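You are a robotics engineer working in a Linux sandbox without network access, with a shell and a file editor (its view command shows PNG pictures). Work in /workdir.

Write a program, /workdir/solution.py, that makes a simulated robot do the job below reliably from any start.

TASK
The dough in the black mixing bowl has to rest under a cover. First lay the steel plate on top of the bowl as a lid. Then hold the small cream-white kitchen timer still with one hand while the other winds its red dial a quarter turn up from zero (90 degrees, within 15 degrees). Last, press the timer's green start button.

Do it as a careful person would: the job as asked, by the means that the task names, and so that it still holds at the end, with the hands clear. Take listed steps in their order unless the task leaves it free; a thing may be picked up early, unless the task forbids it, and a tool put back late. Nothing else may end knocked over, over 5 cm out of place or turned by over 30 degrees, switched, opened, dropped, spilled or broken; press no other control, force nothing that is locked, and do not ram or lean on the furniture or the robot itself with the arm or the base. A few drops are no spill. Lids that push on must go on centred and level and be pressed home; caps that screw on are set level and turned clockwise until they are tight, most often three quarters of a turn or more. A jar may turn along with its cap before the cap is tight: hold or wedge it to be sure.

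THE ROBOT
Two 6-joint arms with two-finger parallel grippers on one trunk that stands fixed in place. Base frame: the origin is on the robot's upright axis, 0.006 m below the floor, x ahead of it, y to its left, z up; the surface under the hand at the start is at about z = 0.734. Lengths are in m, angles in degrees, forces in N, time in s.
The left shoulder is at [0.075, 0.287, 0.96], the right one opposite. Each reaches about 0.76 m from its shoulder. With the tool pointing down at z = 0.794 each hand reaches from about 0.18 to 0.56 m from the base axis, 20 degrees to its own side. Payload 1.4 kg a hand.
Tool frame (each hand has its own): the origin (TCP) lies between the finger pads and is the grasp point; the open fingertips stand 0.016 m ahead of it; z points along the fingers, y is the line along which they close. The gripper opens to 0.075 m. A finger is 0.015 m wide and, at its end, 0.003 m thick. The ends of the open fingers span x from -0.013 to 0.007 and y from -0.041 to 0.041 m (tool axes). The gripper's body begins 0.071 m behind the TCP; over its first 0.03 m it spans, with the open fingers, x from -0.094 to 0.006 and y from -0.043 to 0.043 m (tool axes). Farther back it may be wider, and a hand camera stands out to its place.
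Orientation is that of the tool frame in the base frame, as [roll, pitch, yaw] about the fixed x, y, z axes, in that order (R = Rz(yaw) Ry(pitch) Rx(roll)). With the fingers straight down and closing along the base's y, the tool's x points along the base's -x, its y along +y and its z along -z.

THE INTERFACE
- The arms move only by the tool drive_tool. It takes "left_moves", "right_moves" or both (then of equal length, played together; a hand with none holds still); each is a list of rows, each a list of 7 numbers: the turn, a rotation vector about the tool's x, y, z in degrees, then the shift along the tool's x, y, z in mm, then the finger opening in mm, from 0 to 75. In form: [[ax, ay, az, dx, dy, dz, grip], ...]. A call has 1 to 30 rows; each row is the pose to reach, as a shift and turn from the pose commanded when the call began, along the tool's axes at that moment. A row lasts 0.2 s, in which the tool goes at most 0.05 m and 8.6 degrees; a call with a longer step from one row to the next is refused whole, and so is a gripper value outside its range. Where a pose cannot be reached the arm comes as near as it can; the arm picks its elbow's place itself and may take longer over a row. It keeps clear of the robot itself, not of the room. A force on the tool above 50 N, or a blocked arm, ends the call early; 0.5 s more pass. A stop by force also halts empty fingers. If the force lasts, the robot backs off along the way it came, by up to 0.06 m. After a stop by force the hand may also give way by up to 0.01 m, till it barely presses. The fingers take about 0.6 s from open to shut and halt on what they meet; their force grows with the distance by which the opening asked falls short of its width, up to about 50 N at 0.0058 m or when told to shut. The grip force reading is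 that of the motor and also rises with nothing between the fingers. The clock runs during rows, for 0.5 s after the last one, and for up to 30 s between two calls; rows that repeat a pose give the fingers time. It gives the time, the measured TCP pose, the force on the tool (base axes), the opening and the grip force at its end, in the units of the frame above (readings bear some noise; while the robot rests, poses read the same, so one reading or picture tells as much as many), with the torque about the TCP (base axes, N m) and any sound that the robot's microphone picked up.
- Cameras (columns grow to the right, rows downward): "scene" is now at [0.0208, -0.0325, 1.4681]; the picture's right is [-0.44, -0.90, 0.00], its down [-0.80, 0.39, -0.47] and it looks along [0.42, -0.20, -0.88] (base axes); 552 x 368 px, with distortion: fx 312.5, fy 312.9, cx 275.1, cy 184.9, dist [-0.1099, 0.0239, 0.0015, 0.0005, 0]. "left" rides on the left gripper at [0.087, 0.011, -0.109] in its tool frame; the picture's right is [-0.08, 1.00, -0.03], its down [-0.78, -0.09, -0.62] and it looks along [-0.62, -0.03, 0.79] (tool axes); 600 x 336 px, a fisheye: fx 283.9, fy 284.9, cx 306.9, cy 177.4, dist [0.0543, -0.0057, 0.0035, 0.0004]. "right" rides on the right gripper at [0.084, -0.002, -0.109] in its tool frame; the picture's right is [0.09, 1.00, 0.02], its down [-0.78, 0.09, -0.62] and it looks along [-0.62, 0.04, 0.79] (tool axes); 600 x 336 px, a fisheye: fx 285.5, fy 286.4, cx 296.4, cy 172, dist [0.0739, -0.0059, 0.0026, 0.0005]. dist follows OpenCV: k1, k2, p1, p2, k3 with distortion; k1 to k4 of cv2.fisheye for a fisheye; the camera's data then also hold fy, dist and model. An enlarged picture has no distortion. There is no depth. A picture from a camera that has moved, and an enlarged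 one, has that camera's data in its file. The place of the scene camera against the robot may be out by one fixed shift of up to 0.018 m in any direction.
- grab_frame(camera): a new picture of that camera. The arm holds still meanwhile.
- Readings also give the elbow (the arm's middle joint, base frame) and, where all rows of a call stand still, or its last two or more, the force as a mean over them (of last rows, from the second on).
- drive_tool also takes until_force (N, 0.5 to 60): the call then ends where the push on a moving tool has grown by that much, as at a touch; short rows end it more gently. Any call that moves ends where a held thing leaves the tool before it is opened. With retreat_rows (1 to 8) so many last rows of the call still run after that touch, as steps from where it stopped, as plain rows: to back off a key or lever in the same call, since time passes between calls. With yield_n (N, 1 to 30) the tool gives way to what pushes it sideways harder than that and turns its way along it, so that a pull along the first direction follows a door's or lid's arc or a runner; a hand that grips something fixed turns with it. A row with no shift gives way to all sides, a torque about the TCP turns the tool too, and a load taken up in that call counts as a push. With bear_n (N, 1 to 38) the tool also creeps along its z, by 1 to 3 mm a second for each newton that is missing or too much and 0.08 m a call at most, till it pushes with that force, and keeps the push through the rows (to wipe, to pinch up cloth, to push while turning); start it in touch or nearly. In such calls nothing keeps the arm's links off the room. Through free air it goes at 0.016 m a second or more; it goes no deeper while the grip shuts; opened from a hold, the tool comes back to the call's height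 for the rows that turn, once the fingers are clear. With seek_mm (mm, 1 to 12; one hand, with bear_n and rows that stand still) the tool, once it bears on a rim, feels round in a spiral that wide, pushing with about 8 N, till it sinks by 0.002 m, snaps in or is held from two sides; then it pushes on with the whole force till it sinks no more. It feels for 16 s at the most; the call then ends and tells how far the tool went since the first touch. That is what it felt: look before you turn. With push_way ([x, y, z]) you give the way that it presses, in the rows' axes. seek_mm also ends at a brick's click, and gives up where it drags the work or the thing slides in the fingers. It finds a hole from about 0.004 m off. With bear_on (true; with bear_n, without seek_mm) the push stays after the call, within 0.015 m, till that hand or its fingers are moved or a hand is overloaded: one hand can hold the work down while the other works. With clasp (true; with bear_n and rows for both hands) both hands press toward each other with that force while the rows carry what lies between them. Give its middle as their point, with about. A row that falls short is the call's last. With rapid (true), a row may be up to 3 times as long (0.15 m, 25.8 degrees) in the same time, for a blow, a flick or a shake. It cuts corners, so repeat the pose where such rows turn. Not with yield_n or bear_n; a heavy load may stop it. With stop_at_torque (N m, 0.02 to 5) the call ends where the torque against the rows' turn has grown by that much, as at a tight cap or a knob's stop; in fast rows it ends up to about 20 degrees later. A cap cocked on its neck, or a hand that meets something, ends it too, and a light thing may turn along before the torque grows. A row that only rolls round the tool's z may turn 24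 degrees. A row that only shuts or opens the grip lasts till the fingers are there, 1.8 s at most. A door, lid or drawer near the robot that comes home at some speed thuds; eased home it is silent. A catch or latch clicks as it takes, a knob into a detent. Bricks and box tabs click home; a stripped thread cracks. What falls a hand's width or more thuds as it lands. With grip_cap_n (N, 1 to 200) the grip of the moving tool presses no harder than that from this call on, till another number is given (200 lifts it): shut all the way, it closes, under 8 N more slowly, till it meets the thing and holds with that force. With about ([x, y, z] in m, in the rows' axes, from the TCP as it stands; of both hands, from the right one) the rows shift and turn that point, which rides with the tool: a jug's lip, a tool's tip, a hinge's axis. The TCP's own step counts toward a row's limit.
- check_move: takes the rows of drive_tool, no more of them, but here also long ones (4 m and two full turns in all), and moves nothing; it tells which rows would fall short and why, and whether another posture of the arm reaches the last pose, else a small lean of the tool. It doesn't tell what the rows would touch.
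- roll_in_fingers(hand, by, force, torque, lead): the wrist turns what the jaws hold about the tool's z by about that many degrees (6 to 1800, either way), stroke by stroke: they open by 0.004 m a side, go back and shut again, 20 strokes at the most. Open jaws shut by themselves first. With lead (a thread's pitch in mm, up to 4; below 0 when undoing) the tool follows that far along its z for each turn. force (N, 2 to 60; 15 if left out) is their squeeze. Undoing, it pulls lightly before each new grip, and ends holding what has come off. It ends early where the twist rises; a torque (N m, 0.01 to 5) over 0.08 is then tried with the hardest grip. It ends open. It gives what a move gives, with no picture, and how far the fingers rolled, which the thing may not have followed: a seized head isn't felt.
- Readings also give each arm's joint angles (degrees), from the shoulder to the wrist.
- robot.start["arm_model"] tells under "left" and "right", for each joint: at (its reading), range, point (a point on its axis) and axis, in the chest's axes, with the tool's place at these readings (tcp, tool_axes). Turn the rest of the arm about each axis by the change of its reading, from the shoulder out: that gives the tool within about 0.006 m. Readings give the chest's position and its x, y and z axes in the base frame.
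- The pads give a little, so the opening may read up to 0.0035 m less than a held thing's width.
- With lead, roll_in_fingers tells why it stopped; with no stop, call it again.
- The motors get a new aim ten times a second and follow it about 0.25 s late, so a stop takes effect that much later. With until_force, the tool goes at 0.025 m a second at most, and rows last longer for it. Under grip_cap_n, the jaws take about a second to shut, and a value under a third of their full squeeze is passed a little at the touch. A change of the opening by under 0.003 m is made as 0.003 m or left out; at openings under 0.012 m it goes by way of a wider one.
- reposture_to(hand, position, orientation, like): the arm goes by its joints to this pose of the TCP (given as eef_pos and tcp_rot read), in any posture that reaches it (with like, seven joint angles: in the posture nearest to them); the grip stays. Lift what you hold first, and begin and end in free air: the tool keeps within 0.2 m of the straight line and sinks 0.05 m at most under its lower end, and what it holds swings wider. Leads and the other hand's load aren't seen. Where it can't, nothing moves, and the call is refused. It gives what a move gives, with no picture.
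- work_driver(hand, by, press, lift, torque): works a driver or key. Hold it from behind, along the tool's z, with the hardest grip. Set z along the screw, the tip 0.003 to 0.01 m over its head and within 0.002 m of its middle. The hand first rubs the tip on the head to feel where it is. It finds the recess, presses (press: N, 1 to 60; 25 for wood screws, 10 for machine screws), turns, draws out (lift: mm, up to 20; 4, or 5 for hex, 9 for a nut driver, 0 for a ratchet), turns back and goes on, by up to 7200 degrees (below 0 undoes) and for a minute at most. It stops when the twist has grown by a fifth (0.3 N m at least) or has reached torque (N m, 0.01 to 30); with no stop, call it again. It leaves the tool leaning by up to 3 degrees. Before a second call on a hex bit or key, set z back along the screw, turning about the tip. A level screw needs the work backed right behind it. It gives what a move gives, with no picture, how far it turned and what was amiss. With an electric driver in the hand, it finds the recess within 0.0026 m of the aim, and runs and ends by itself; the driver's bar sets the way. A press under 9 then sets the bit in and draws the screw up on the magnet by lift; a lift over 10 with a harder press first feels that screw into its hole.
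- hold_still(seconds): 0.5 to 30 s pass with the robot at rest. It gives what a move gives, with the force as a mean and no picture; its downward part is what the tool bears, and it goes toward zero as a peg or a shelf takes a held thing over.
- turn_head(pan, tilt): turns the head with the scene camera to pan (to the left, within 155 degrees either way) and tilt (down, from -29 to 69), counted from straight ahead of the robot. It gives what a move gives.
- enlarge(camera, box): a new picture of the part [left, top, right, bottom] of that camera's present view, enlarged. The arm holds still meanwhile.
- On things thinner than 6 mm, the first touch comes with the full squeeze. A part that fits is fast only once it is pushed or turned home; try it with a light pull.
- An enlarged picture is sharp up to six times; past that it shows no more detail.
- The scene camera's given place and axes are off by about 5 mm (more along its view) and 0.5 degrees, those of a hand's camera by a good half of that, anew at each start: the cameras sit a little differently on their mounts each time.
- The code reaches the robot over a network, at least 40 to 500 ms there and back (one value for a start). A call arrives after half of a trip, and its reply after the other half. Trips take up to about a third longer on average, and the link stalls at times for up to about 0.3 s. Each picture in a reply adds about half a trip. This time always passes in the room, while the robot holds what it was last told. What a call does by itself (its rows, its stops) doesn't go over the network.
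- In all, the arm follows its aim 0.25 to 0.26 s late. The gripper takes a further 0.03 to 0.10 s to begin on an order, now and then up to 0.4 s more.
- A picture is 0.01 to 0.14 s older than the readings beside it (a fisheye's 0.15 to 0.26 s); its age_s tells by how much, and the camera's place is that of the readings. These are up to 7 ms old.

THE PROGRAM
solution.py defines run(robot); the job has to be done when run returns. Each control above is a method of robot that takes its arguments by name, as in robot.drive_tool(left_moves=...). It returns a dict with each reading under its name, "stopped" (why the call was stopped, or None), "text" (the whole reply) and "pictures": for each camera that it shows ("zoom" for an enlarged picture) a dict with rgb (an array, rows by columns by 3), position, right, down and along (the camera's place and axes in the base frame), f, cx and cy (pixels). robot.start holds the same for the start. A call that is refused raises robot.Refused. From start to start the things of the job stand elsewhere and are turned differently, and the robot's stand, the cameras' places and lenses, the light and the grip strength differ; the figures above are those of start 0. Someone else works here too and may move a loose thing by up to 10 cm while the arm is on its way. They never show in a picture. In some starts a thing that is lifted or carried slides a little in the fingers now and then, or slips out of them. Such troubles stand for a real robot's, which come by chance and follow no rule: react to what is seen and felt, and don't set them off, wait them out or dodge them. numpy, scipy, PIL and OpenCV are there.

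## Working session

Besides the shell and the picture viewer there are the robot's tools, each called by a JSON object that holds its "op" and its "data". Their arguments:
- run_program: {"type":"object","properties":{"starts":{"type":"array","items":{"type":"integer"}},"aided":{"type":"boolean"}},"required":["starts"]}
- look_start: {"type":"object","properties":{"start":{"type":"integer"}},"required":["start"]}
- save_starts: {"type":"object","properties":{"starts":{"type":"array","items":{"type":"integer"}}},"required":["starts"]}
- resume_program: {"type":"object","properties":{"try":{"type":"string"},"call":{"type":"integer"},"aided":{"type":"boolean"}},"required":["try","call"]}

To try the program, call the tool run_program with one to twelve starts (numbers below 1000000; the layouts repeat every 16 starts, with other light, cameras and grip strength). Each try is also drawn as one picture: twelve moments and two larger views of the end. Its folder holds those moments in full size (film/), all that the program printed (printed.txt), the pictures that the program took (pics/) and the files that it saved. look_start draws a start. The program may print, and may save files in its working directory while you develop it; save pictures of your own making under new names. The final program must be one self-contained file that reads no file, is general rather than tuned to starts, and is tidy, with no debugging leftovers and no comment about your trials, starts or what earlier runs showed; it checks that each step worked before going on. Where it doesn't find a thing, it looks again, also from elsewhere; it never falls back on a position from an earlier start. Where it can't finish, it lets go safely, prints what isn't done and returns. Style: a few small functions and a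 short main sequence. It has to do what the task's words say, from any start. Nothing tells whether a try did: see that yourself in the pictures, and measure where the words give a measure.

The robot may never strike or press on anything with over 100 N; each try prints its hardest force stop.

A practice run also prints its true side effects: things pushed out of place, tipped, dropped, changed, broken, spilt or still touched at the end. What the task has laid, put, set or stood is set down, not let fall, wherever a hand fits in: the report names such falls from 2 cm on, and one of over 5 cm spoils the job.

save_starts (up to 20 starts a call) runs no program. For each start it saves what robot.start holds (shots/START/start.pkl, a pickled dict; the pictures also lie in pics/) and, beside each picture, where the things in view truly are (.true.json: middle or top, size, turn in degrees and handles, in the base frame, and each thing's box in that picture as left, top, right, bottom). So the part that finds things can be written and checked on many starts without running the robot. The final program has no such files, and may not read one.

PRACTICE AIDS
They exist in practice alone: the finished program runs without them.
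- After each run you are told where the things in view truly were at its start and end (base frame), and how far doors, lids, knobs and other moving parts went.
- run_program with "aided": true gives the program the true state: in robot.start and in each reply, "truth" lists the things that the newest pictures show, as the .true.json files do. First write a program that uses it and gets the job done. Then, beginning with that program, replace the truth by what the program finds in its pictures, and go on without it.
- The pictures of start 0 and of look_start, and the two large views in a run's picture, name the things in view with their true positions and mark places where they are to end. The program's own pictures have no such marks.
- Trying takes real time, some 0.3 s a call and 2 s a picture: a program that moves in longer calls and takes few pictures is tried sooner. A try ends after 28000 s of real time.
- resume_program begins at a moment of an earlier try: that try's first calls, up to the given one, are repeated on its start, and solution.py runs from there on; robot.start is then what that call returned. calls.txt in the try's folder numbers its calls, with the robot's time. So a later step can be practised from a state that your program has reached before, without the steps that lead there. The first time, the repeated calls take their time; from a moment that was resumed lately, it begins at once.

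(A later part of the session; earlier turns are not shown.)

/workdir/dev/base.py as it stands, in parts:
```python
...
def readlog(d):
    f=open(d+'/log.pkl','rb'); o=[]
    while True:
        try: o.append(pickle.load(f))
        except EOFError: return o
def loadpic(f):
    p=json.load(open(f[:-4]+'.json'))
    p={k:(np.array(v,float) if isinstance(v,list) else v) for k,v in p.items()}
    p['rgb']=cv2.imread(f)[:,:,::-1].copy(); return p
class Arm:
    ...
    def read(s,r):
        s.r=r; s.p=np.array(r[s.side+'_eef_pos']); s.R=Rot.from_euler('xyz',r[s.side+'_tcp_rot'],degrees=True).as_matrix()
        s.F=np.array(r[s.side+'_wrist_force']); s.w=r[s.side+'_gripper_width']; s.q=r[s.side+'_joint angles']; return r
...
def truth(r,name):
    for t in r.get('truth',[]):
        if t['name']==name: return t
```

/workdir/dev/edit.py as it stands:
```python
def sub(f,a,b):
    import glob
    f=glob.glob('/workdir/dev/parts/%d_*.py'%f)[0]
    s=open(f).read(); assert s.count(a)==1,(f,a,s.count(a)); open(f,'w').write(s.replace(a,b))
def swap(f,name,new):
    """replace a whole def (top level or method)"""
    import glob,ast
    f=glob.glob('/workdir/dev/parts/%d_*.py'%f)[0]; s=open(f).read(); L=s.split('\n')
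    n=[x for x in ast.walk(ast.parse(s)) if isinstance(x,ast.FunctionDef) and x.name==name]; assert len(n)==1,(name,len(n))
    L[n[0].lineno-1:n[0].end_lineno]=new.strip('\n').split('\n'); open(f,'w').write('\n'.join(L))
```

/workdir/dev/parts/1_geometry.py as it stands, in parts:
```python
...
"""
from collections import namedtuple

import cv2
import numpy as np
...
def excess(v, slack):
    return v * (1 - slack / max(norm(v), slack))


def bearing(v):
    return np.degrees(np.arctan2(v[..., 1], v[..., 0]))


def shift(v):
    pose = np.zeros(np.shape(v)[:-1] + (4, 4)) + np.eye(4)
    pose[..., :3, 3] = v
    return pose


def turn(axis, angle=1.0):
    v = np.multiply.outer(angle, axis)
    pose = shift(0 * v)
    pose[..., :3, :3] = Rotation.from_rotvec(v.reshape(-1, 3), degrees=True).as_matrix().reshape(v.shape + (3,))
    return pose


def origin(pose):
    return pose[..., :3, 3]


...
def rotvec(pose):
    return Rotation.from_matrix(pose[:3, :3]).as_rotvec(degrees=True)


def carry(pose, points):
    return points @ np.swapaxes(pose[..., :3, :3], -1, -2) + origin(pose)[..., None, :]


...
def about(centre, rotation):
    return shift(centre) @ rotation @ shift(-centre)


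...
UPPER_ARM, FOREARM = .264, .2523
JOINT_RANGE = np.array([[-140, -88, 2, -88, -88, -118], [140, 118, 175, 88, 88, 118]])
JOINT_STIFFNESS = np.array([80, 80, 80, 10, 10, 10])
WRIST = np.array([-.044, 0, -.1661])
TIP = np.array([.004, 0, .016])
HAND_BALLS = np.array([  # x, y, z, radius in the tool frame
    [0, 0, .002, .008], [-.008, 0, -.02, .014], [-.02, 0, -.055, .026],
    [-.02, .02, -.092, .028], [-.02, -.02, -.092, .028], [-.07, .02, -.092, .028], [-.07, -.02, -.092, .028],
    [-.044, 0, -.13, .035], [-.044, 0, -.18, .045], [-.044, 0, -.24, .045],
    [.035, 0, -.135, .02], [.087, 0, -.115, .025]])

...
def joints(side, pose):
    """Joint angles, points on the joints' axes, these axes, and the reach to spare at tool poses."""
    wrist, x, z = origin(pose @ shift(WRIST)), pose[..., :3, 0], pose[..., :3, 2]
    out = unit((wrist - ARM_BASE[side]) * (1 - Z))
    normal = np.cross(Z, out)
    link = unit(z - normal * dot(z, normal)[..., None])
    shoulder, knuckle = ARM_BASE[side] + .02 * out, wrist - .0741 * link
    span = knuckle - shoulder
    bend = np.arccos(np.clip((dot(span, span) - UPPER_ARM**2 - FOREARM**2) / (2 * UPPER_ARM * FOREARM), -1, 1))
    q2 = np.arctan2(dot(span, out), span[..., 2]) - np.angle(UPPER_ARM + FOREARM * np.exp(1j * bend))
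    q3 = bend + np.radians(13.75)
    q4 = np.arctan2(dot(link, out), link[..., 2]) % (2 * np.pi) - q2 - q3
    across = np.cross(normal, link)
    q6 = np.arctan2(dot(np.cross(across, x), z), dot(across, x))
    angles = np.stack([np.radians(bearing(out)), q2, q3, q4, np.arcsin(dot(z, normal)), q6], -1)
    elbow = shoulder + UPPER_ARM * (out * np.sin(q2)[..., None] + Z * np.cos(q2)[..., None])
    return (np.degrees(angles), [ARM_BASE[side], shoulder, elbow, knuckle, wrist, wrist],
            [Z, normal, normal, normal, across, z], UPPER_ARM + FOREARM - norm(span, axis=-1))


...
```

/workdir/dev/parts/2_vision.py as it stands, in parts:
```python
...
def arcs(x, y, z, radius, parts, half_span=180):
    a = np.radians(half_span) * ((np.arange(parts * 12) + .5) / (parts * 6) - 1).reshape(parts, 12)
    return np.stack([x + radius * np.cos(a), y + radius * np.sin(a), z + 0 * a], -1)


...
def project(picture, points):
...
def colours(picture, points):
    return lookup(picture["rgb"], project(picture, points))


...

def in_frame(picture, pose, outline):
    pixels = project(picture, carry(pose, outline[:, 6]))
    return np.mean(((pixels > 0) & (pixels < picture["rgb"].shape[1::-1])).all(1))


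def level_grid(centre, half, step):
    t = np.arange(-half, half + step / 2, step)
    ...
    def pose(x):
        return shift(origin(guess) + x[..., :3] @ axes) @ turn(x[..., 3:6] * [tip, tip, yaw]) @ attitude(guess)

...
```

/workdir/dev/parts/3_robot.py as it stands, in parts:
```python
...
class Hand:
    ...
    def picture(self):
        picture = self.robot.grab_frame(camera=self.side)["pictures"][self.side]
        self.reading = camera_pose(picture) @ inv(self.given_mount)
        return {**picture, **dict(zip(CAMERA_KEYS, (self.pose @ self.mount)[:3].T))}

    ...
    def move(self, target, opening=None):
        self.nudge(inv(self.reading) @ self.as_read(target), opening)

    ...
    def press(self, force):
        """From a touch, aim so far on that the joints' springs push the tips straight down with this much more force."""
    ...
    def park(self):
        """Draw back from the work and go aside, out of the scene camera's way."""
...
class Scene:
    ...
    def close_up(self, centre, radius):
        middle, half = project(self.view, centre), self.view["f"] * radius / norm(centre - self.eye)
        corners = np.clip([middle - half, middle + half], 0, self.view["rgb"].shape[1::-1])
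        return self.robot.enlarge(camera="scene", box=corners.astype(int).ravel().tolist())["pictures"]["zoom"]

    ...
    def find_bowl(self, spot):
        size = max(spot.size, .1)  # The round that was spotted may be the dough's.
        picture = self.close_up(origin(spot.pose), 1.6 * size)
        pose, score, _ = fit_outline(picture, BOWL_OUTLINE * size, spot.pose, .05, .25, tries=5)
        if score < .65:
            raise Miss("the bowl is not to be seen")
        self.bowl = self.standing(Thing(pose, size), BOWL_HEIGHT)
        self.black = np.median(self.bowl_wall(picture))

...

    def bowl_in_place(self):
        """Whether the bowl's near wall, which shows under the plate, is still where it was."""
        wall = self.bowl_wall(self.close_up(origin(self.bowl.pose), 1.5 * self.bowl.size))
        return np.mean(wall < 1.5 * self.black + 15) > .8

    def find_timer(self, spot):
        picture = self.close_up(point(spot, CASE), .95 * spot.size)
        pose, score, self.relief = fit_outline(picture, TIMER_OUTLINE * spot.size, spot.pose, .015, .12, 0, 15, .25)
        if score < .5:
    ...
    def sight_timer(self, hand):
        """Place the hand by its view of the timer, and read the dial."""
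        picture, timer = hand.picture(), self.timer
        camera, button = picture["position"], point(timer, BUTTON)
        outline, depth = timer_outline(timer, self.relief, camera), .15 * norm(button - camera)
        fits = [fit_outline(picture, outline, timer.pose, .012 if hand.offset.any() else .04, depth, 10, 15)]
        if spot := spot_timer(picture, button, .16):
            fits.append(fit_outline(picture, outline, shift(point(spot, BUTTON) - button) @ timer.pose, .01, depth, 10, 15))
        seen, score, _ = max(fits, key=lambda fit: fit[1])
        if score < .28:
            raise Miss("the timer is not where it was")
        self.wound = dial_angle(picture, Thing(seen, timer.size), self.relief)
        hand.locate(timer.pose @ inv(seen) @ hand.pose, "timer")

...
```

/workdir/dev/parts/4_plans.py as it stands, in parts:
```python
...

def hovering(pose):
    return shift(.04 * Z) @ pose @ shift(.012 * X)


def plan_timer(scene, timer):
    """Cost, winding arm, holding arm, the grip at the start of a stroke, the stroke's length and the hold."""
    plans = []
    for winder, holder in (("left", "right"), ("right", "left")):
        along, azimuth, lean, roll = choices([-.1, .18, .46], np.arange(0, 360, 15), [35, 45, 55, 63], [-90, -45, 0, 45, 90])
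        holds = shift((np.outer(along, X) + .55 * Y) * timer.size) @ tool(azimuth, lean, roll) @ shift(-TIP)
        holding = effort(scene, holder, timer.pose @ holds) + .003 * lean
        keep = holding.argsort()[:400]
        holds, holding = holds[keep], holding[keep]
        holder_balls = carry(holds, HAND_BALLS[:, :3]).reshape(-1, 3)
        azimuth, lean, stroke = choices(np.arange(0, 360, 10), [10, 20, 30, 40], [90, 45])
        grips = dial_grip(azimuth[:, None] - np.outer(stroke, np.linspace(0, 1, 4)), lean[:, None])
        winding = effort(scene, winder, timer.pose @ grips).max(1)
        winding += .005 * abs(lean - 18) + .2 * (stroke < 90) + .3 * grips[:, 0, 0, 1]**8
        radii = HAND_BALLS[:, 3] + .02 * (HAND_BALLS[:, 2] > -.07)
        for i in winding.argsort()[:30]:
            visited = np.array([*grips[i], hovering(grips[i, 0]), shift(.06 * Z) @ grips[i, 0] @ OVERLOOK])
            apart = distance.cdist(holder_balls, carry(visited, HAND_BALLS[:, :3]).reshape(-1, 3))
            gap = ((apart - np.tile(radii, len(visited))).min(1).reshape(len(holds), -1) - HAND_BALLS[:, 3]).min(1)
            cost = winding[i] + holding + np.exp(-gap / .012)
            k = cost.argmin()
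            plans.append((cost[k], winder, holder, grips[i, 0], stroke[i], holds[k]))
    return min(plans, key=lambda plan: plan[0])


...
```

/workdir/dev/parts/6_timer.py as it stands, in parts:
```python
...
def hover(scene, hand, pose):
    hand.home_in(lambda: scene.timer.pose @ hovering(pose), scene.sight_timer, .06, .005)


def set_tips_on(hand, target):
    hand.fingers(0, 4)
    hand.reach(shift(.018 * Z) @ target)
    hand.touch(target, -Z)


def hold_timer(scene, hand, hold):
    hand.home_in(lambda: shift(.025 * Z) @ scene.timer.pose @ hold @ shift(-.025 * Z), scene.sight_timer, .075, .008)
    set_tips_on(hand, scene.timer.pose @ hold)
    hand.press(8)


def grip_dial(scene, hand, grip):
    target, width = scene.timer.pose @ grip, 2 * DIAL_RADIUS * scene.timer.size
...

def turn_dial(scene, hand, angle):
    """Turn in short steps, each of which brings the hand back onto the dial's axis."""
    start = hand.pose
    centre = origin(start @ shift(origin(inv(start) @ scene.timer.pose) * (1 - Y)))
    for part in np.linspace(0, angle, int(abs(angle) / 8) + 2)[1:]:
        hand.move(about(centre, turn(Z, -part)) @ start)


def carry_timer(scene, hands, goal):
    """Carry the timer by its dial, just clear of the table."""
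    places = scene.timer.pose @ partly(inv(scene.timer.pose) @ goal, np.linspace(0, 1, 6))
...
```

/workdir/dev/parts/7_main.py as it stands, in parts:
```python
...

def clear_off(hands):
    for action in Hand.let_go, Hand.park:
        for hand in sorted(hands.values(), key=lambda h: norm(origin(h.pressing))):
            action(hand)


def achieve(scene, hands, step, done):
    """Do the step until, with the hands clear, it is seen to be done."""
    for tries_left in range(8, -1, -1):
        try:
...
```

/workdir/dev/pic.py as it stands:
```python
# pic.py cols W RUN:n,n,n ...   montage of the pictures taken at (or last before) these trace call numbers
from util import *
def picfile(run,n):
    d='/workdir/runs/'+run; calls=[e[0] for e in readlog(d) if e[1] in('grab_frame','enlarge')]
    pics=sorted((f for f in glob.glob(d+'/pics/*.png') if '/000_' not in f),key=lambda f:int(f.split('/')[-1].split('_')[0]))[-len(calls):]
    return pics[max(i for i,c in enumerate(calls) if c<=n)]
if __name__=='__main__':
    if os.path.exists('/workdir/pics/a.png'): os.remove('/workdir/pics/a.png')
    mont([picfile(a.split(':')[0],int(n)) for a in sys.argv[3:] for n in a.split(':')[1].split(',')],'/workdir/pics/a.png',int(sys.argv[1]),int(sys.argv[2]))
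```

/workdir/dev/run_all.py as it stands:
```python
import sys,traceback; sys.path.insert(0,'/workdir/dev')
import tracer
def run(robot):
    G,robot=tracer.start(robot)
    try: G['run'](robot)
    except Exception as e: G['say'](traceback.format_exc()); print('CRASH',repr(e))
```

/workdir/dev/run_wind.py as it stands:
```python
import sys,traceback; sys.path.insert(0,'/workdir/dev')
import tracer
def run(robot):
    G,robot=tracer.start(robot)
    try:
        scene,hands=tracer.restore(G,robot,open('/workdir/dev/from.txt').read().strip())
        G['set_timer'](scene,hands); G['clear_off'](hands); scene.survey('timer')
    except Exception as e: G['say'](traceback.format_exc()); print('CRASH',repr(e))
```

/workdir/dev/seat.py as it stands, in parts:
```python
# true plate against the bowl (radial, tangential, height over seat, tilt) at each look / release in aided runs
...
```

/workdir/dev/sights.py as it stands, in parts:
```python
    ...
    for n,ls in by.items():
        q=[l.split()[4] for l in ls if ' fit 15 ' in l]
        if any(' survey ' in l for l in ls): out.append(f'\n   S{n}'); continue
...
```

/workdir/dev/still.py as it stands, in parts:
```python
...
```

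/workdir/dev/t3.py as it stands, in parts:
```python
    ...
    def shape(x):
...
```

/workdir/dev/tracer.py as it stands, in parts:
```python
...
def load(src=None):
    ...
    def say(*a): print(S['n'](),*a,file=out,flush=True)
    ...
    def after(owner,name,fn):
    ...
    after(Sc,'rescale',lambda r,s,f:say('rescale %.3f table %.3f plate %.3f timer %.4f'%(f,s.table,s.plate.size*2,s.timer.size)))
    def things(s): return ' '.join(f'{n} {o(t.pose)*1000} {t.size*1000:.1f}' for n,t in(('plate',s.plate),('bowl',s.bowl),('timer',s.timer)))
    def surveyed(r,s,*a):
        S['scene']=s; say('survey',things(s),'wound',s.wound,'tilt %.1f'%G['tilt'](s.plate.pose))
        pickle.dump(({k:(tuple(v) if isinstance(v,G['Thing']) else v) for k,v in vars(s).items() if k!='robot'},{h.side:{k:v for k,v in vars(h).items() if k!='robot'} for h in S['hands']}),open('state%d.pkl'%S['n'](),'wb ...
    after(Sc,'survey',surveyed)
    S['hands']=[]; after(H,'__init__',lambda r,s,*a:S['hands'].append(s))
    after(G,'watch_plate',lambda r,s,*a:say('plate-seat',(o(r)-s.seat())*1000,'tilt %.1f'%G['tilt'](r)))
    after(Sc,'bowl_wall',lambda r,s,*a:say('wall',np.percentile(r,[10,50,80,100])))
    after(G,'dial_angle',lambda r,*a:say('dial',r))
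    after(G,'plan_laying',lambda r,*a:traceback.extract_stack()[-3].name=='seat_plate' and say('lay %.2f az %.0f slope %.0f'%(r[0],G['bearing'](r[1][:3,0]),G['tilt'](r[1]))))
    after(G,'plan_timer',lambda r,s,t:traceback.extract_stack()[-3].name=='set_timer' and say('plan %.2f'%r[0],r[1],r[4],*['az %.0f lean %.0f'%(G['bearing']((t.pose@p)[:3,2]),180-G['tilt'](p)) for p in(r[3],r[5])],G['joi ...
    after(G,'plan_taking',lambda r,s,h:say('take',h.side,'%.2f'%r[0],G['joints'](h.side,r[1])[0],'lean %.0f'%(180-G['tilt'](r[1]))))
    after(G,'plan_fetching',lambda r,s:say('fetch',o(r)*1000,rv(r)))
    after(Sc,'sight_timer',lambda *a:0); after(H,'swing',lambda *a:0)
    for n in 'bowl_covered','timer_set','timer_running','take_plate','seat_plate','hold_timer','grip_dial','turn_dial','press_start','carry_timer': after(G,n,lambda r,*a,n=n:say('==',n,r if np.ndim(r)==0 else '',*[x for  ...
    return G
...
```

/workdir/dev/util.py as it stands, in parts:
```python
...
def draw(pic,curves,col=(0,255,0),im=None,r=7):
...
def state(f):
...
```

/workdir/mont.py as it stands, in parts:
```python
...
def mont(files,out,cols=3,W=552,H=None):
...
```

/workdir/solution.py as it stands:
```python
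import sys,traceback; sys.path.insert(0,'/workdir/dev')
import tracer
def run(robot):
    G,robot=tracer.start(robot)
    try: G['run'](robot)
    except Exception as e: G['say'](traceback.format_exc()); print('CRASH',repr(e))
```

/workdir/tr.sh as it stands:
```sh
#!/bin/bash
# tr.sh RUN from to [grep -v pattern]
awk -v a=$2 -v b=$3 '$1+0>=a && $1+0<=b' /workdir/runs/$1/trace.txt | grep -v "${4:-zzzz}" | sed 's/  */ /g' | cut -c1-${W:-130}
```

```bash
cd /workdir/dev && python3 seat.py '016_start23' '016_start2[07]' '016_start62'; grep "survey\|wall\|rescale" ../runs/016_start23/trace.txt | sed 's/  */ /g; s/timer.*tilt/tilt/' | head -32
```

```text
016_start20
    56 air  seen -7,7,42 t1  true -3,7,33 t0
    72 rest seen 15,1,2 t1  true 6,1,3 t3
    93 rest seen -2,-3,2 t4  true -5,-3,3 t3
      release ['-6,-3,0 t0', '-6,-3,0 t0', '-6,-3,0 t0', '-6,-3,0 t0', '-6,-3,0 t0']
    108 == bowl_covered True -6,-3,0 t0
016_start23
    56 air  seen 3,-7,38 t2  true -6,-8,41 t1
    72 rest seen -4,-1,2 t2  true -5,0,2 t2
      release ['-5,-1,0 t0', '-5,-1,0 t0', '-6,-2,0 t0', '-9,-2,0 t0', '-9,-2,0 t0']
    86 == bowl_covered False -9,-2,0 t0
    101 air  seen -8,1,43 t3  true -11,0,42 t3
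    105 air  seen -9,-5,43 t1  true -15,-5,45 t2
    123 rest seen -2,-3,2 t4  true -2,-2,2 t2
      release ['-2,-2,0 t0', '-2,-2,0 t0', '-6,-4,0 t0', '-8,-5,0 t0', '-8,-5,0 t0']
    137 == bowl_covered False -8,-5,0 t0
    155 air  seen -6,-3,50 t1  true -8,-4,48 t1
    160 air  seen -6,-9,43 t1  true -12,-9,45 t2
    178 rest seen -3,-1,2 t3  true -4,0,2 t2
      release ['-4,0,0 t0', '-4,0,0 t0', '-6,-2,0 t0', '-9,-4,0 t0', '-9,-4,0 t0']
    192 == bowl_covered False -9,-4,0 t0
    208 air  seen -7,-6,48 t1  true -8,-5,47 t1
    212 air  seen -1,-6,44 t1  true -12,-6,48 t1
    232 rest seen -7,-1,2 t3  true -8,0,3 t3
    252 rest seen 0,0,2 t1  true 2,1,0 t1
      release ['5,3,0 t0', '5,3,0 t0', '5,3,0 t0', '5,3,0 t0', '5,3,0 t0']
    266 == bowl_covered True 5,3,0 t0
016_start27
    47 == bowl_covered False -286,-121,-90 t0
    78 air  seen -16,-7,42 t3  true -15,-7,36 t2
    93 rest seen 8,4,2 t1  true 2,4,3 t1
    109 rest seen 8,4,2 t3  true -1,4,5 t3
    127 rest seen -3,-3,2 t4  true -4,-1,3 t2
      release ['4,2,0 t0', '4,2,0 t0', '4,2,0 t0', '4,2,0 t0', '4,2,0 t0']
    140 == bowl_covered True 4,2,0 t0
016_start62
    36 air  seen -20,-10,40 t3  true -9,-8,29 t3
    49 rest seen 19,1,2 t3  true 15,2,3 t3
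    67 rest seen -2,-2,2 t0  true -2,-1,0 t0
      release ['10,-1,0 t0', '10,-1,0 t0', '10,-1,0 t0', '10,-1,0 t0', '10,-1,0 t0']
    79 == bowl_covered True 10,-1,0 t0
8 wall [34.3 47.8 62.3 64. ]
9 survey plate [381.9 -96.7 761.3] 101.3 bowl [691.2 -7.6 827.9] 83.7 tilt 0.0
11 rescale 1.080 table 0.681 plate 0.219 timer 0.0774
13 rescale 0.984 table 0.693 plate 0.215 timer 0.0762
26 survey plate [445.8 -59.5 712.4] 107.7 bowl [732.3 -8.4 786.8] 89.0 tilt 0.8
28 wall [35.2 50.6 62.4 66.8]
28 survey plate [445.8 -59.5 712.4] 107.7 bowl [731.7 -8.6 787. ] 89.1 tilt 0.8
30 rescale 0.984 table 0.706 plate 0.212 timer 0.0750
32 rescale 0.991 table 0.713 plate 0.210 timer 0.0743
35 rescale 1.002 table 0.711 plate 0.211 timer 0.0745
57 wall [30.5 44.9 60.5 65.1]
85 survey plate [709.1 -11.9 821.7] 105.3 bowl [716.5 -8.3 802.1] 87.1 tilt 0.7
86 wall [ 32.1 49.2 130.9 211. ]
88 rescale 0.998 table 0.712 plate 0.210 timer 0.0743
90 rescale 1.000 table 0.712 plate 0.210 timer 0.0744
93 rescale 0.996 table 0.715 plate 0.209 timer 0.0741
106 wall [30.9 43.4 60.4 65.8]
136 survey plate [706.4 -14.6 826.2] 104.7 bowl [712.4 -8.2 806.2] 86.6 tilt 0.7
137 wall [ 27.8 44. 91.8 201.9]
139 rescale 1.009 table 0.709 plate 0.211 timer 0.0747
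141 rescale 0.997 table 0.711 plate 0.211 timer 0.0745
145 rescale 0.996 table 0.713 plate 0.210 timer 0.0742
161 wall [30.5 43.3 59.3 66.9]
191 survey plate [706.7 -13.1 824.4] 104.9 bowl [714. -8.2 804.7] 86.8 tilt 0.8
192 wall [ 27.4 46.1 128.6 182.6]
194 rescale 1.006 table 0.709 plate 0.211 timer 0.0747
196 rescale 0.994 table 0.713 plate 0.210 timer 0.0743
200 rescale 1.002 table 0.712 plate 0.210 timer 0.0744
213 wall [30. 43.4 59.1 63.8]
265 survey plate [724.1 -5.9 822.3] 105.2 bowl [715.6 -8.3 803. ] 87.0 tilt 0.7
266 wall [28.7 42.1 60.1 65.8]
268 survey plate [724.1 -5.9 822.3] 105.2 bowl [715.6 -8.3 803. ] 87.0 tilt 0.7
```

```bash
cd /workdir/dev && cat > t26.py <<'E'
from pic import *
ims=[]
for run,n in ('016_start23',85),('016_start29',86),('016_start31',68),('016_start62',78):
    f=sorted(glob.glob(f'/workdir/runs/{run}/state*.pkl'),key=lambda f:abs(int(f.split('state')[-1][:-4])-n+.1))[0]; n=int(f.split('state')[-1][:-4]); s=state(f); p=loadpic(picfile(run,n+1))
    im=draw(p,carry(s.bowl.pose,BOWL_WALL*s.bowl.size),r=14)
    ims.append(draw(p,carry(s.bowl.pose,np.vstack(arcs(0,0,-.72,-.68,4,65))*s.bowl.size),(0,0,255),im,r=14))
mont(ims,'../pics/a.png',4,380)
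E
rm -f ../pics/a.png; python3 t26.py; ../tr.sh 016_start62 62 75 "fit"; python3 - <<'E'
from base import *
for n,name,kw,r in readlog('/workdir/runs/016_start62')[66:76]: print(n,truth(r,'steel plate')['centre'],end='; ')
E
```

```text
62 touch l [678.2 41.6 941.1] F [-3.8 0. -1.9] w 6.8 
63 touch l [677.2 41.9 937.5] F [ 1. -0.2 -0.6] w 6.8 
64 touch l [677.4 42.5 935.6] F [-16.2 2.7 -2.5] w 6.8 
65 touch l [677.3 41.5 935.8] F [ 5.1 -1. -0.5] w 6.8 
66 touch l [678.2 41.3 934.9] F [-0.5 -0.5 -1. ] w 6.8 
66 touched [ 2.2 -1.2 -0.1]
67 plate-seat [-1.5 -2. 2. ] tilt 0.0
67 learn left [-10.5 -21.7 5. ] [ 1.7 -3.4 -0.1]
67 == seat_plate None
68 fingers l [682.8 37. 950. ] F [ 2.3 -0.3 -0.6] w 21.4 
69 draw_back l [681.1 38.1 945.6] F [10.1 -1.9 -0.7] w 21.4 
70 draw_back l [681.1 38.1 945.8] F [ 4.7 -2.5 -1.3] w 21.4 
71 draw_back l [680.8 38.2 947.4] F [ 0. -0.1 -2.1] w 21.4 
72 draw_back l [680.9 39.1 949.4] F [ 0.8 0.3 -2.5] w 21.4 
73 draw_back l [680.5 40.5 958.7] F [ 7.5 -2.1 -0.9] w 21.4 
74 draw_back l [646.8 69.2 987.1] F [12.7 -2.7 0.4] w 21.4 
75 swing l [ 61.1 522.9 1018.9] F [ 1.1 0.3 -0.7] w 21.4 
66 [0.787, 0.063, 0.92]; 67 [0.787, 0.063, 0.92]; 68 [0.799, 0.063, 0.919]; 69 [0.799, 0.063, 0.919]; 70 [0.799, 0.063, 0.919]; 71 [0.799, 0.063, 0.919]; 72 [0.799, 0.063, 0.919]; 73 [0.799, 0.063, 0.919]; 74 [0.799, 0.063, 0.919]; 75 [0.799, 0.063, 0.919]; 
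```

View /workdir/pics/a.png

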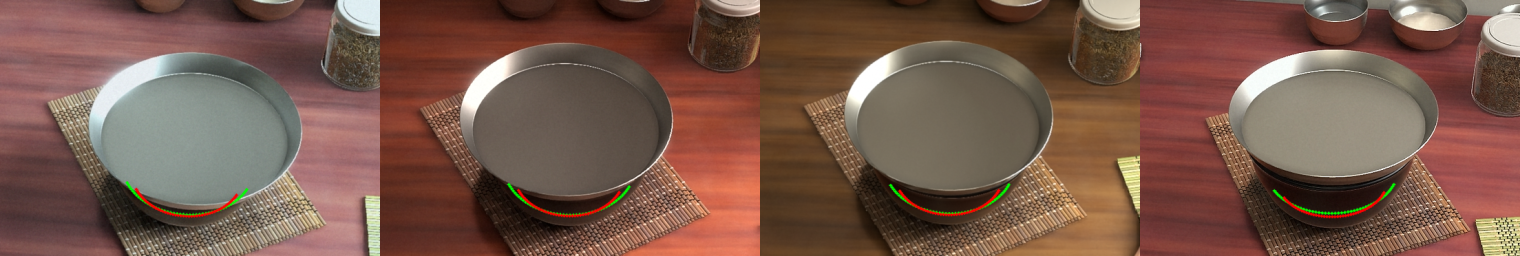

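```bash
cd /workdir/dev && python3 - <<'E'
from edit import *
swap(3,'bowl_wall','''
    def bowl_wall(self):
        return carry(self.bowl.pose, BOWL_WALL * self.bowl.size)
''')
swap(3,'bowl_in_place','''
    def bowl_in_place(self):
        """Whether the part of the bowl's near wall that shows under the plate is still where it was."""
        rays, seat = self.bowl_wall() - self.eye, self.seat() - self.eye
        shows = norm(rays * seat[2] / rays[:, 2:] - seat, axis=1) > self.plate.size + .015
        light = colours(self.close_up(origin(self.bowl.pose), 1.5 * self.bowl.size), self.bowl_wall()).max(-1)
        return np.sum(light[shows] > 1.5 * self.black + 20) <= .2 * shows.sum()
''')
sub(3,"np.median(self.bowl_wall(picture))","np.median(colours(picture, self.bowl_wall()).max(-1))")
sub(3,"if score < .28:","if score < .25:")
sub(2,'''def in_frame(picture, pose, outline):
    pixels = project(picture, carry(pose, outline[:, 6]))
    return np.mean(((pixels > 0) & (pixels < picture["rgb"].shape[1::-1])).all(1))


''','')
swap(3,'creep','''
    def righted(self, target, slack):
        """The present pose, brought to within the slack of the target."""
        aside, askew = origin(target) - origin(self.pose), rotvec(inv(self.pose) @ target)
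        return shift(excess(aside, slack)) @ self.pose @ turn(excess(askew, 500 * slack))

    def creep(self, through, way):
        """One small step along the way, keeping to the line through a pose."""
        abreast = shift(way * dot(origin(self.pose) - origin(through), way)) @ through
        self.move(shift(CREEP * way) @ self.righted(abreast, .0015))
''')
swap(6,'turn_dial','''
def turn_dial(scene, hand, angle):
    """Turn in short steps, each of which brings the hand back toward the dial's axis."""
    target, steps = hand.pose, int(abs(angle) / 8) + 1
    centre = origin(target @ shift(origin(inv(target) @ scene.timer.pose) * (1 - Y)))
    step = about(centre, turn(Z, -angle / steps))
    for _ in range(steps):
        hand.move(step @ hand.righted(target, .003))
        target = step @ target
''')
swap(4,'hovering','''
def hovering(pose):
    """Above a tool pose at the timer, high enough for the hand's camera to look onto its face."""
    camera = origin(pose @ shift(CAMERA))
    return shift(max(.04, .65 * norm(camera[:2]) - camera[2]) * Z) @ pose @ shift(.012 * X)
''')
sub(1,"TIP = np.array([.004, 0, .016])\n","TIP = np.array([.004, 0, .016])\nCAMERA = np.array([.087, 0, -.112])\n")
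sub(1,"[.087, 0, -.115, .025]]","[*CAMERA, .025]]")
swap(6,'hold_timer','''
def hold_timer(scene, hand, hold):
    hover(scene, hand, hold @ shift(-.015 * Z))
    set_tips_on(hand, scene.timer.pose @ hold)
    hand.press(8)
    hand.press(8)
''')
sub(4,".005 * abs(lean - 18)",".0004 * (lean - 15)**2")
sub(1,"[[-140, -88, 2,","[[-78, -88, 2,")
sub(1,"np.stack([np.radians(bearing(out)), q2,","np.stack([np.radians(bearing(out)) * OUTWARD[side], q2,")
swap(7,'clear_off','''
def clear_off(hands):
    """Park the hands, last the one that presses on something; one whose way is barred goes after the other."""
    for hand in sorted(hands.values(), key=lambda h: norm(origin(h.pressing))):
        with suppress(Miss, hand.robot.Refused):
            hand.park()
    for hand in hands.values():
        hand.park()
''')
sub(1,"from collections import namedtuple\n","from collections import namedtuple\nfrom contextlib import suppress\n")
s=open('tracer.py').read()
s=s.replace("after(Sc,'bowl_wall',lambda r,s,*a:say('wall',np.percentile(r,[10,50,80,100])))","after(Sc,'bowl_in_place',lambda r,s,*a:say('wall',r))")
open('tracer.py','w').write(s)
E
cp run_wind.py ../solution.py; echo /workdir/runs/016_start28/state111.pkl > from.txt; sed -n '111,112p' ../runs/016_start28/calls.txt
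```

```text
111 111.2 s enlarge
112 114.1 s reposture_to
```

{"op": "resume_program", "data": {"try": "016_start28", "call": 111, "aided": true}}

```text
start 28: the program ran to its end; ended at 206 s after 84 calls; force stops 0; side effects: none; picture: runs/017_start28/film.png
truly, at the start (base frame, m): steel plate middle [0.435, -0.256, 0.76], turned -158.0 degrees; mixing bowl middle [0.703, -0.048, 0.798], turned -96.0 degrees; kitchen timer middle [0.432, -0.058, 0.76], turned 131.0 degrees; timer dial middle [0.453, -0.058, 0.78], turned to 0.0 degrees (shut 0.0, open 180.0); timer start button middle [0.43, -0.029, 0.774], slid to -0.0 (shut 0.0, open 0.002); bamboo mat strip middle [0.553, -0.348, 0.752], turned to -0.1 degrees (shut -10.0, open 270.0); bamboo mat strip middle [0.553, -0.348, 0.75], turned to 0.0 degrees (shut -100.0, open 100.0); bamboo mat strip middle [0.591, -0.36, 0.752], turned to 0.1 degrees (shut -100.0, open 100.0); bamboo mat strip middle [0.632, -0.373, 0.752], turned to 0.0 degrees (shut -100.0, open 100.0); small wooden spoon middle [0.681, -0.254, 0.759], turned -16.0 degrees; bamboo mat strip middle [0.672, -0.386, 0.752], turned to 0.0 degrees (shut -100.0, open 100.0)
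truly, at the end (base frame, m): steel plate middle [0.707, -0.045, 0.854], turned -155.0 degrees; mixing bowl middle [0.703, -0.048, 0.798], turned -96.0 degrees; kitchen timer middle [0.431, -0.058, 0.76], turned 131.0 degrees; timer dial middle [0.452, -0.058, 0.78], turned to 90.0 degrees (shut 0.0, open 180.0); timer start button middle [0.428, -0.029, 0.774], slid to -0.0 (shut 0.0, open 0.002)
truly, parts that move: timer dial turns from 0 (shut) to 180 (open) degrees: 0 at the start, 0 to 91.4 on the way, 90 at the end; timer start button slides from 0 (shut) to 2 (open) mm: -0 at the start, -0 to -0 on the way, -0 at the end; bamboo mat strip turns from -10 (shut) to 270 (open) degrees: -0.1 at the start, -0.1 to -0.1 on the way, -0.1 at the end; bamboo mat strip turns from -100 (shut) to 100 (open) degrees: 0 at the start, 0 to 0 on the way, 0 at the end; bamboo mat strip turns from -100 (shut) to 100 (open) degrees: 0.1 at the start, 0.1 to 0.1 on the way, 0.1 at the end; bamboo mat strip turns from -100 (shut) to 100 (open) degrees: 0 at the start, 0 to 0 on the way, 0 at the end; bamboo mat strip turns from -100 (shut) to 100 (open) degrees: 0 at the start, 0 to 0 on the way, 0 at the end; bamboo mat strip turns from -100 (shut) to 100 (open) degrees: -0 at the start, -0 to -0 on the way, -0 at the end
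```

```bash
cd /workdir && (cd dev; python3 still.py '017*'; python3 sights.py '017*'); ./tr.sh 017_start28 0 200 "fit \|survey\| reach \|learn\| dial " | cut -c1-110
```

```text
017_start28 14: 0mm -3° dial 0 | 15: 1mm 3° dial 0 | 16: 1mm 3° dial 0 | 18: 1mm -3° dial 0 | 41: 0mm 0° dial 7 | 42: 0mm 0° dial 15 | 43: 0mm 0° dial 22 | 44: 0mm 0° dial 30 | 45: 1mm -3° dial 38 | 46: 0mm 0° dial 46 | 47: 0mm 0° dial 54 | 48: 0mm -0° dial 61 | 49: 0mm 0° dial 68 | 50: 0mm -0° dial 76 | 51: 0mm 0° dial 84 | 52: 0mm 0° dial 91 | 53: 0mm 0° dial 90 | 55: 0mm 3° dial 90
017_start28 
   S84
0 restore l [ 59.3 523.1 1019.2] F [0.7 2.5 1.2] w 74.9 {'6.23 times; it has an ': ''} 
0 restore r [ 61. -522.4 1019.5] F [ 0.5 -2.6 2.7] w 19.4 {'6.23 times; it has an ': ''} 
0 plan 0.51 right 90 az 100 lean 20 az -50 lean 55 [-35.4 43.3 126.3 -43.8 -11.6 -81.7]
1 swing l [312.7 -20. 946.1] F [-0.6 0.3 1.7] w 74.9 
2 fingers l [312.6 -20.1 946.1] F [0.3 0.5 2.5] w 74.9 
8 fingers l [391.2 -42.5 836.4] F [-0.4 -0.4 1.1] w 0.0 
11 touch l [411.6 -42.6 792.6] F [-0.9 -0.2 2.2] w 0.0 
12 touch l [411.1 -42.5 788.6] F [-1.6 1.9 2.6] w 0.0 
13 touch l [410.8 -42.5 786.1] F [-2.1 0.8 2.9] w 0.0 
14 touch l [412.4 -43.9 785.8] F [-1.3 -0.1 4.2] w 0.0 
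15 touch l [414. -45.4 785.4] F [-2.2 1. 3.1] w 0.0 
16 touch l [414.6 -45.6 785.6] F [-2.1 -0.4 0.3] w 0.0 
17 touch l [414.3 -45.7 785.3] F [ 0.2 -0.9 2.3] w 0.0 
17 touched [ 3.2 -2.3 2.3]
18 press l [413. -43.8 781.3] F [-0.6 -0.9 9.1] w 0.0 
19 press l [410.2 -40.8 776.5] F [ 1.9 -3.3 11.2] w 0.0 
19 == hold_timer None
20 swing r [ 433.2 -170.4 943.9] F [-0.4 0. 0.3] w 19.4 
21 fingers r [ 433. -170. 943.8] F [-2.7 -0.5 -0.8] w 74.9 
31 touch r [475.1 -59.3 802.8] F [2. 0.8 1.6] w 42.9 
32 touch r [475.4 -59.2 801.4] F [-0.3 -0.1 2. ] w 42.9 
33 touch r [475.1 -59.4 798.9] F [-1.9 -1.5 3. ] w 42.9 
34 touch r [474.5 -59.6 796.1] F [0.8 0.8 2. ] w 42.9 
35 touch r [474.5 -60.1 792.5] F [ 0.2 -0.4 1.1] w 42.9 
36 touch r [474.9 -60.2 792.1] F [-1.4 -0.6 3.1] w 42.9 
37 touch r [474.9 -60.2 791.9] F [ 0.1 -0.6 4.5] w 42.9 
37 touched [ 0.7 -0.2 2.7]
38 grip_dial r [474.6 -60.1 792.6] F [2.3 0.9 1.5] w 42.9 
39 fingers r [475.9 -59.8 792.1] F [1.3 0.6 2.9] w 27.7 
40 fingers r [475.8 -59.8 792.1] F [2.2 1.4 1.2] w 27.7 
40 == grip_dial None
41 turn_dial r [475.9 -60.3 792.4] F [6.7 2.6 1.1] w 27.7 
42 turn_dial r [475.2 -59.9 792.3] F [8.2 4.6 0.7] w 27.7 {'heard': 'click'} 
43 turn_dial r [475.1 -61.2 792.4] F [-0.7 0.2 2.3] w 27.7 
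44 turn_dial r [474.5 -60.4 792.6] F [5.6 3. 2.4] w 27.7 {'heard': 'click'} 
45 turn_dial r [473.8 -60.2 792.7] F [2.2 1.4 0.1] w 27.7 
46 turn_dial r [473.5 -59.9 792.7] F [5. 2.7 0. ] w 27.7 
47 turn_dial r [473.2 -59.6 792.9] F [ 6.3 3.4 -0.4] w 27.7 
48 turn_dial r [472.9 -59.7 792.8] F [4.8 1.9 0.1] w 27.7 {'heard': 'click'} 
49 turn_dial r [472.9 -59.6 792.5] F [ 4.7 2.1 -0.9] w 27.4 
50 turn_dial r [472.6 -59.7 792.3] F [0.6 0.8 0.7] w 27.4 
51 turn_dial r [472.3 -59.8 792.6] F [ 2.4 1.1 -0.9] w 27.4 
52 turn_dial r [471.3 -59. 792.4] F [-2.3 -2.2 -0.3] w 27.4 {'heard': 'click'} 
52 == turn_dial None 90
53 fingers r [468.7 -59.3 791.9] F [-2.2 -1.7 0.7] w 41.4 
54 draw_back r [466.1 -60.8 791.8] F [-3.7 -2.7 -1.7] w 41.4 
55 draw_back r [467.5 -60. 794.3] F [-2.4 -1.8 -1.1] w 41.4 
56 draw_back r [466.2 -60.7 794.8] F [ 1.8 0.6 -1.9] w 41.4 
57 draw_back r [467.2 -59.5 796.8] F [-4.6 -3.1 -1.2] w 41.4 
58 draw_back r [467.7 -58.6 799. ] F [ 2.7 1.1 -1.5] w 41.4 
59 draw_back r [466.3 -59.9 829.1] F [-4.2 -2.6 -2. ] w 41.4 
64 draw_back r [475.5 -68.6 825.5] F [-8.1 -3.7 0.2] w 59.7 
65 draw_back r [475. -69.4 827.4] F [-5. -2. -1.3] w 59.7 
66 draw_back r [476.8 -68.2 830.9] F [-2.9 -1. -0.1] w 59.7 
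67 draw_back r [476.8 -68.4 832.3] F [-2.8 -1.5 -1.1] w 59.7 
68 draw_back r [475.4 -68.6 878.4] F [-3.1 -0.8 -2.2] w 59.7 
69 park r [409. -95. 981.3] F [-0.6 0.1 -3.3] w 59.7 
70 swing r [ 60.9 -522.5 1019.6] F [ 0.4 1.3 -1. ] w 59.7 
71 let_go l [413. -43.4 785. ] F [-3.3 1.7 1. ] w 0.0 
72 draw_back l [412.1 -44.8 785.2] F [-0.1 0.4 -0.7] w 0.0 
73 draw_back l [412.8 -43.8 785.5] F [ 1.2 -1.1 -3.8] w 0.0 
74 draw_back l [411.8 -43.7 785.6] F [ 1. -0.8 -2.1] w 0.0 
75 draw_back l [410.9 -42.9 786. ] F [ 0.1 -0.8 -2.1] w 0.0 
76 draw_back l [410.6 -42.1 786.1] F [ 0.6 -1.5 -2.7] w 0.0 
77 draw_back l [410.7 -41.7 787.3] F [ 1.4 -1.4 -3.7] w 0.0 
78 draw_back l [410.9 -41.3 787.9] F [ 1.3 -1.6 -2.3] w 0.0 
79 draw_back l [412.2 -42. 791.4] F [ 1.7 -1.5 -2.2] w 0.0 
80 draw_back l [412.5 -43.3 845. ] F [ 2.5 -0.9 0.5] w 0.0 
81 park l [392.8 -48.5 978.2] F [-0.8 1.9 -4.1] w 0.0 
82 swing l [ 61.3 519.5 1016.6] F [ 0.2 -1.1 -2.6] w 0.0 
```

```bash
cd /workdir/dev && echo /workdir/runs/016_start23/state268.pkl > from.txt; sed -i "s/if ' fit 15 ' in l/if re.search(' fit 1[567] ',l)/" sights.py; sed -n '268,269p' ../runs/016_start23/calls.txt
```

```text
268 284.8 s enlarge
269 287.8 s reposture_to
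```

{"op": "resume_program", "data": {"try": "016_start23", "call": 268, "aided": true}}

```text
start 23: the program ran to its end; ended at 409 s after 118 calls; force stops 0; side effects: none; picture: runs/018_start23/film.png
truly, at the start (base frame, m): steel plate middle [0.383, -0.102, 0.726], turned -107.0 degrees; mixing bowl middle [0.694, -0.011, 0.763], turned -92.0 degrees; kitchen timer middle [0.447, 0.17, 0.726], turned 89.0 degrees; timer dial middle [0.462, 0.157, 0.744], turned to 0.0 degrees (shut 0.0, open 180.0); timer start button middle [0.463, 0.191, 0.739], slid to -0.0 (shut 0.0, open 0.002); bamboo mat strip middle [0.516, -0.347, 0.719], turned to -0.1 degrees (shut -10.0, open 270.0); bamboo mat strip middle [0.516, -0.347, 0.716], turned to 0.0 degrees (shut -100.0, open 100.0); bamboo mat strip middle [0.554, -0.348, 0.719], turned to 0.1 degrees (shut -100.0, open 100.0); bamboo mat strip middle [0.594, -0.349, 0.719], turned to -0.0 degrees (shut -100.0, open 100.0); bamboo mat strip middle [0.634, -0.35, 0.719], turned to 0.0 degrees (shut -100.0, open 100.0); small wooden spoon middle [0.624, -0.254, 0.725], turned -52.0 degrees
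truly, at the end (base frame, m): steel plate middle [0.695, -0.01, 0.816], turned -72.0 degrees; mixing bowl middle [0.693, -0.012, 0.762], turned -92.0 degrees; kitchen timer middle [0.446, 0.167, 0.726], turned 87.0 degrees; timer dial middle [0.46, 0.153, 0.744], turned to 90.0 degrees (shut 0.0, open 180.0); timer start button middle [0.463, 0.187, 0.739], slid to -0.0 (shut 0.0, open 0.002)
truly, parts that move: timer dial turns from 0 (shut) to 180 (open) degrees: 0 at the start, 0 to 90 on the way, 90 at the end; timer start button slides from 0 (shut) to 2 (open) mm: -0 at the start, -0 to -0 on the way, -0 at the end; bamboo mat strip turns from -10 (shut) to 270 (open) degrees: -0.1 at the start, -0.1 to -0.1 on the way, -0.1 at the end; bamboo mat strip turns from -100 (shut) to 100 (open) degrees: 0 at the start, 0 to 0 on the way, 0 at the end; bamboo mat strip turns from -100 (shut) to 100 (open) degrees: 0.1 at the start, 0.1 to 0.1 on the way, 0.1 at the end; bamboo mat strip turns from -100 (shut) to 100 (open) degrees: -0 at the start, -0 to -0 on the way, -0 at the end; bamboo mat strip turns from -100 (shut) to 100 (open) degrees: 0 at the start, 0 to 0 on the way, 0 at the end; bamboo mat strip turns from -100 (shut) to 100 (open) degrees: -0 at the start, -0 to -0 on the way, -0 at the end
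```

```bash
cd /workdir && (cd dev; python3 still.py '018*'; python3 sights.py '018*'); grep "press\|plan\|touched\|!!" runs/018_start23/trace.txt | sed 's/  */ /g' | cut -c1-110
```

```text
018_start23 18: 1mm -2° dial 0 | 20: 0mm 2° dial 0 | 23: 1mm -2° dial 0 | 27: 0mm -2° dial 0 | 43: 1mm 2° dial 0 | 44: 1mm 2° dial 0 | 46: 1mm -2° dial 5 | 47: 0mm -2° dial 12 | 48: 0mm 0° dial 19 | 49: 1mm 2° dial 27 | 50: 0mm 0° dial 35 | 51: 0mm 0° dial 43 | 52: 0mm 0° dial 50 | 53: 0mm 2° dial 50 | 74: 0mm -2° dial 50 | 78: 0mm -2° dial 55 | 79: 0mm 0° dial 62 | 80: 0mm 0° dial 69 | 81: 0mm 0° dial 76 | 82: 0mm 0° dial 83 | 83: 0mm 0° dial 90
018_start23 3:q.51 r24,-7,-13 t-1,4,-1 d-3 | 5:q.51 r37,-9,-14 t-1,6,-1 d0 | 9:q.52 r38,-8,-11 t-1,6,-1 d1 | 12:q.53 r36,-7,-12 t-2,6,0 d1 | 26:q.33 l15,-1,4 t0,1,5 d-3 | 29:q.30 l15,22,-3 t-3,0,3 d-1 | 33:q.34 l12,20,-3 t-2,0,4 d1 | 63:q.33 l15,21,-2 t-2,1,4 d49 | 94:q.33 l14,23,-4 t-3,0,5 d90 | 
   S118
0 plan 0.83 left 45 az -51 lean 20 az 44 lean 45 [-60.6 65.9 75.5 -5.1 -11.7 -78.1]
21 touched [2.2 3.7 3.6]
22 press r [424.4 200.9 741.9] F [-1.2 -1.8 10.9] w 0.0 
23 press r [419.1 198.2 735.4] F [ 1. 2.2 14.8] w 0.0 
42 touched [ 0.7 -0.6 1.8]
74 touched [ 1.2 -0.7 2.3]
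```

```bash
cd /workdir/dev && cp run_all.py ../solution.py
```

```text
(no output)
```

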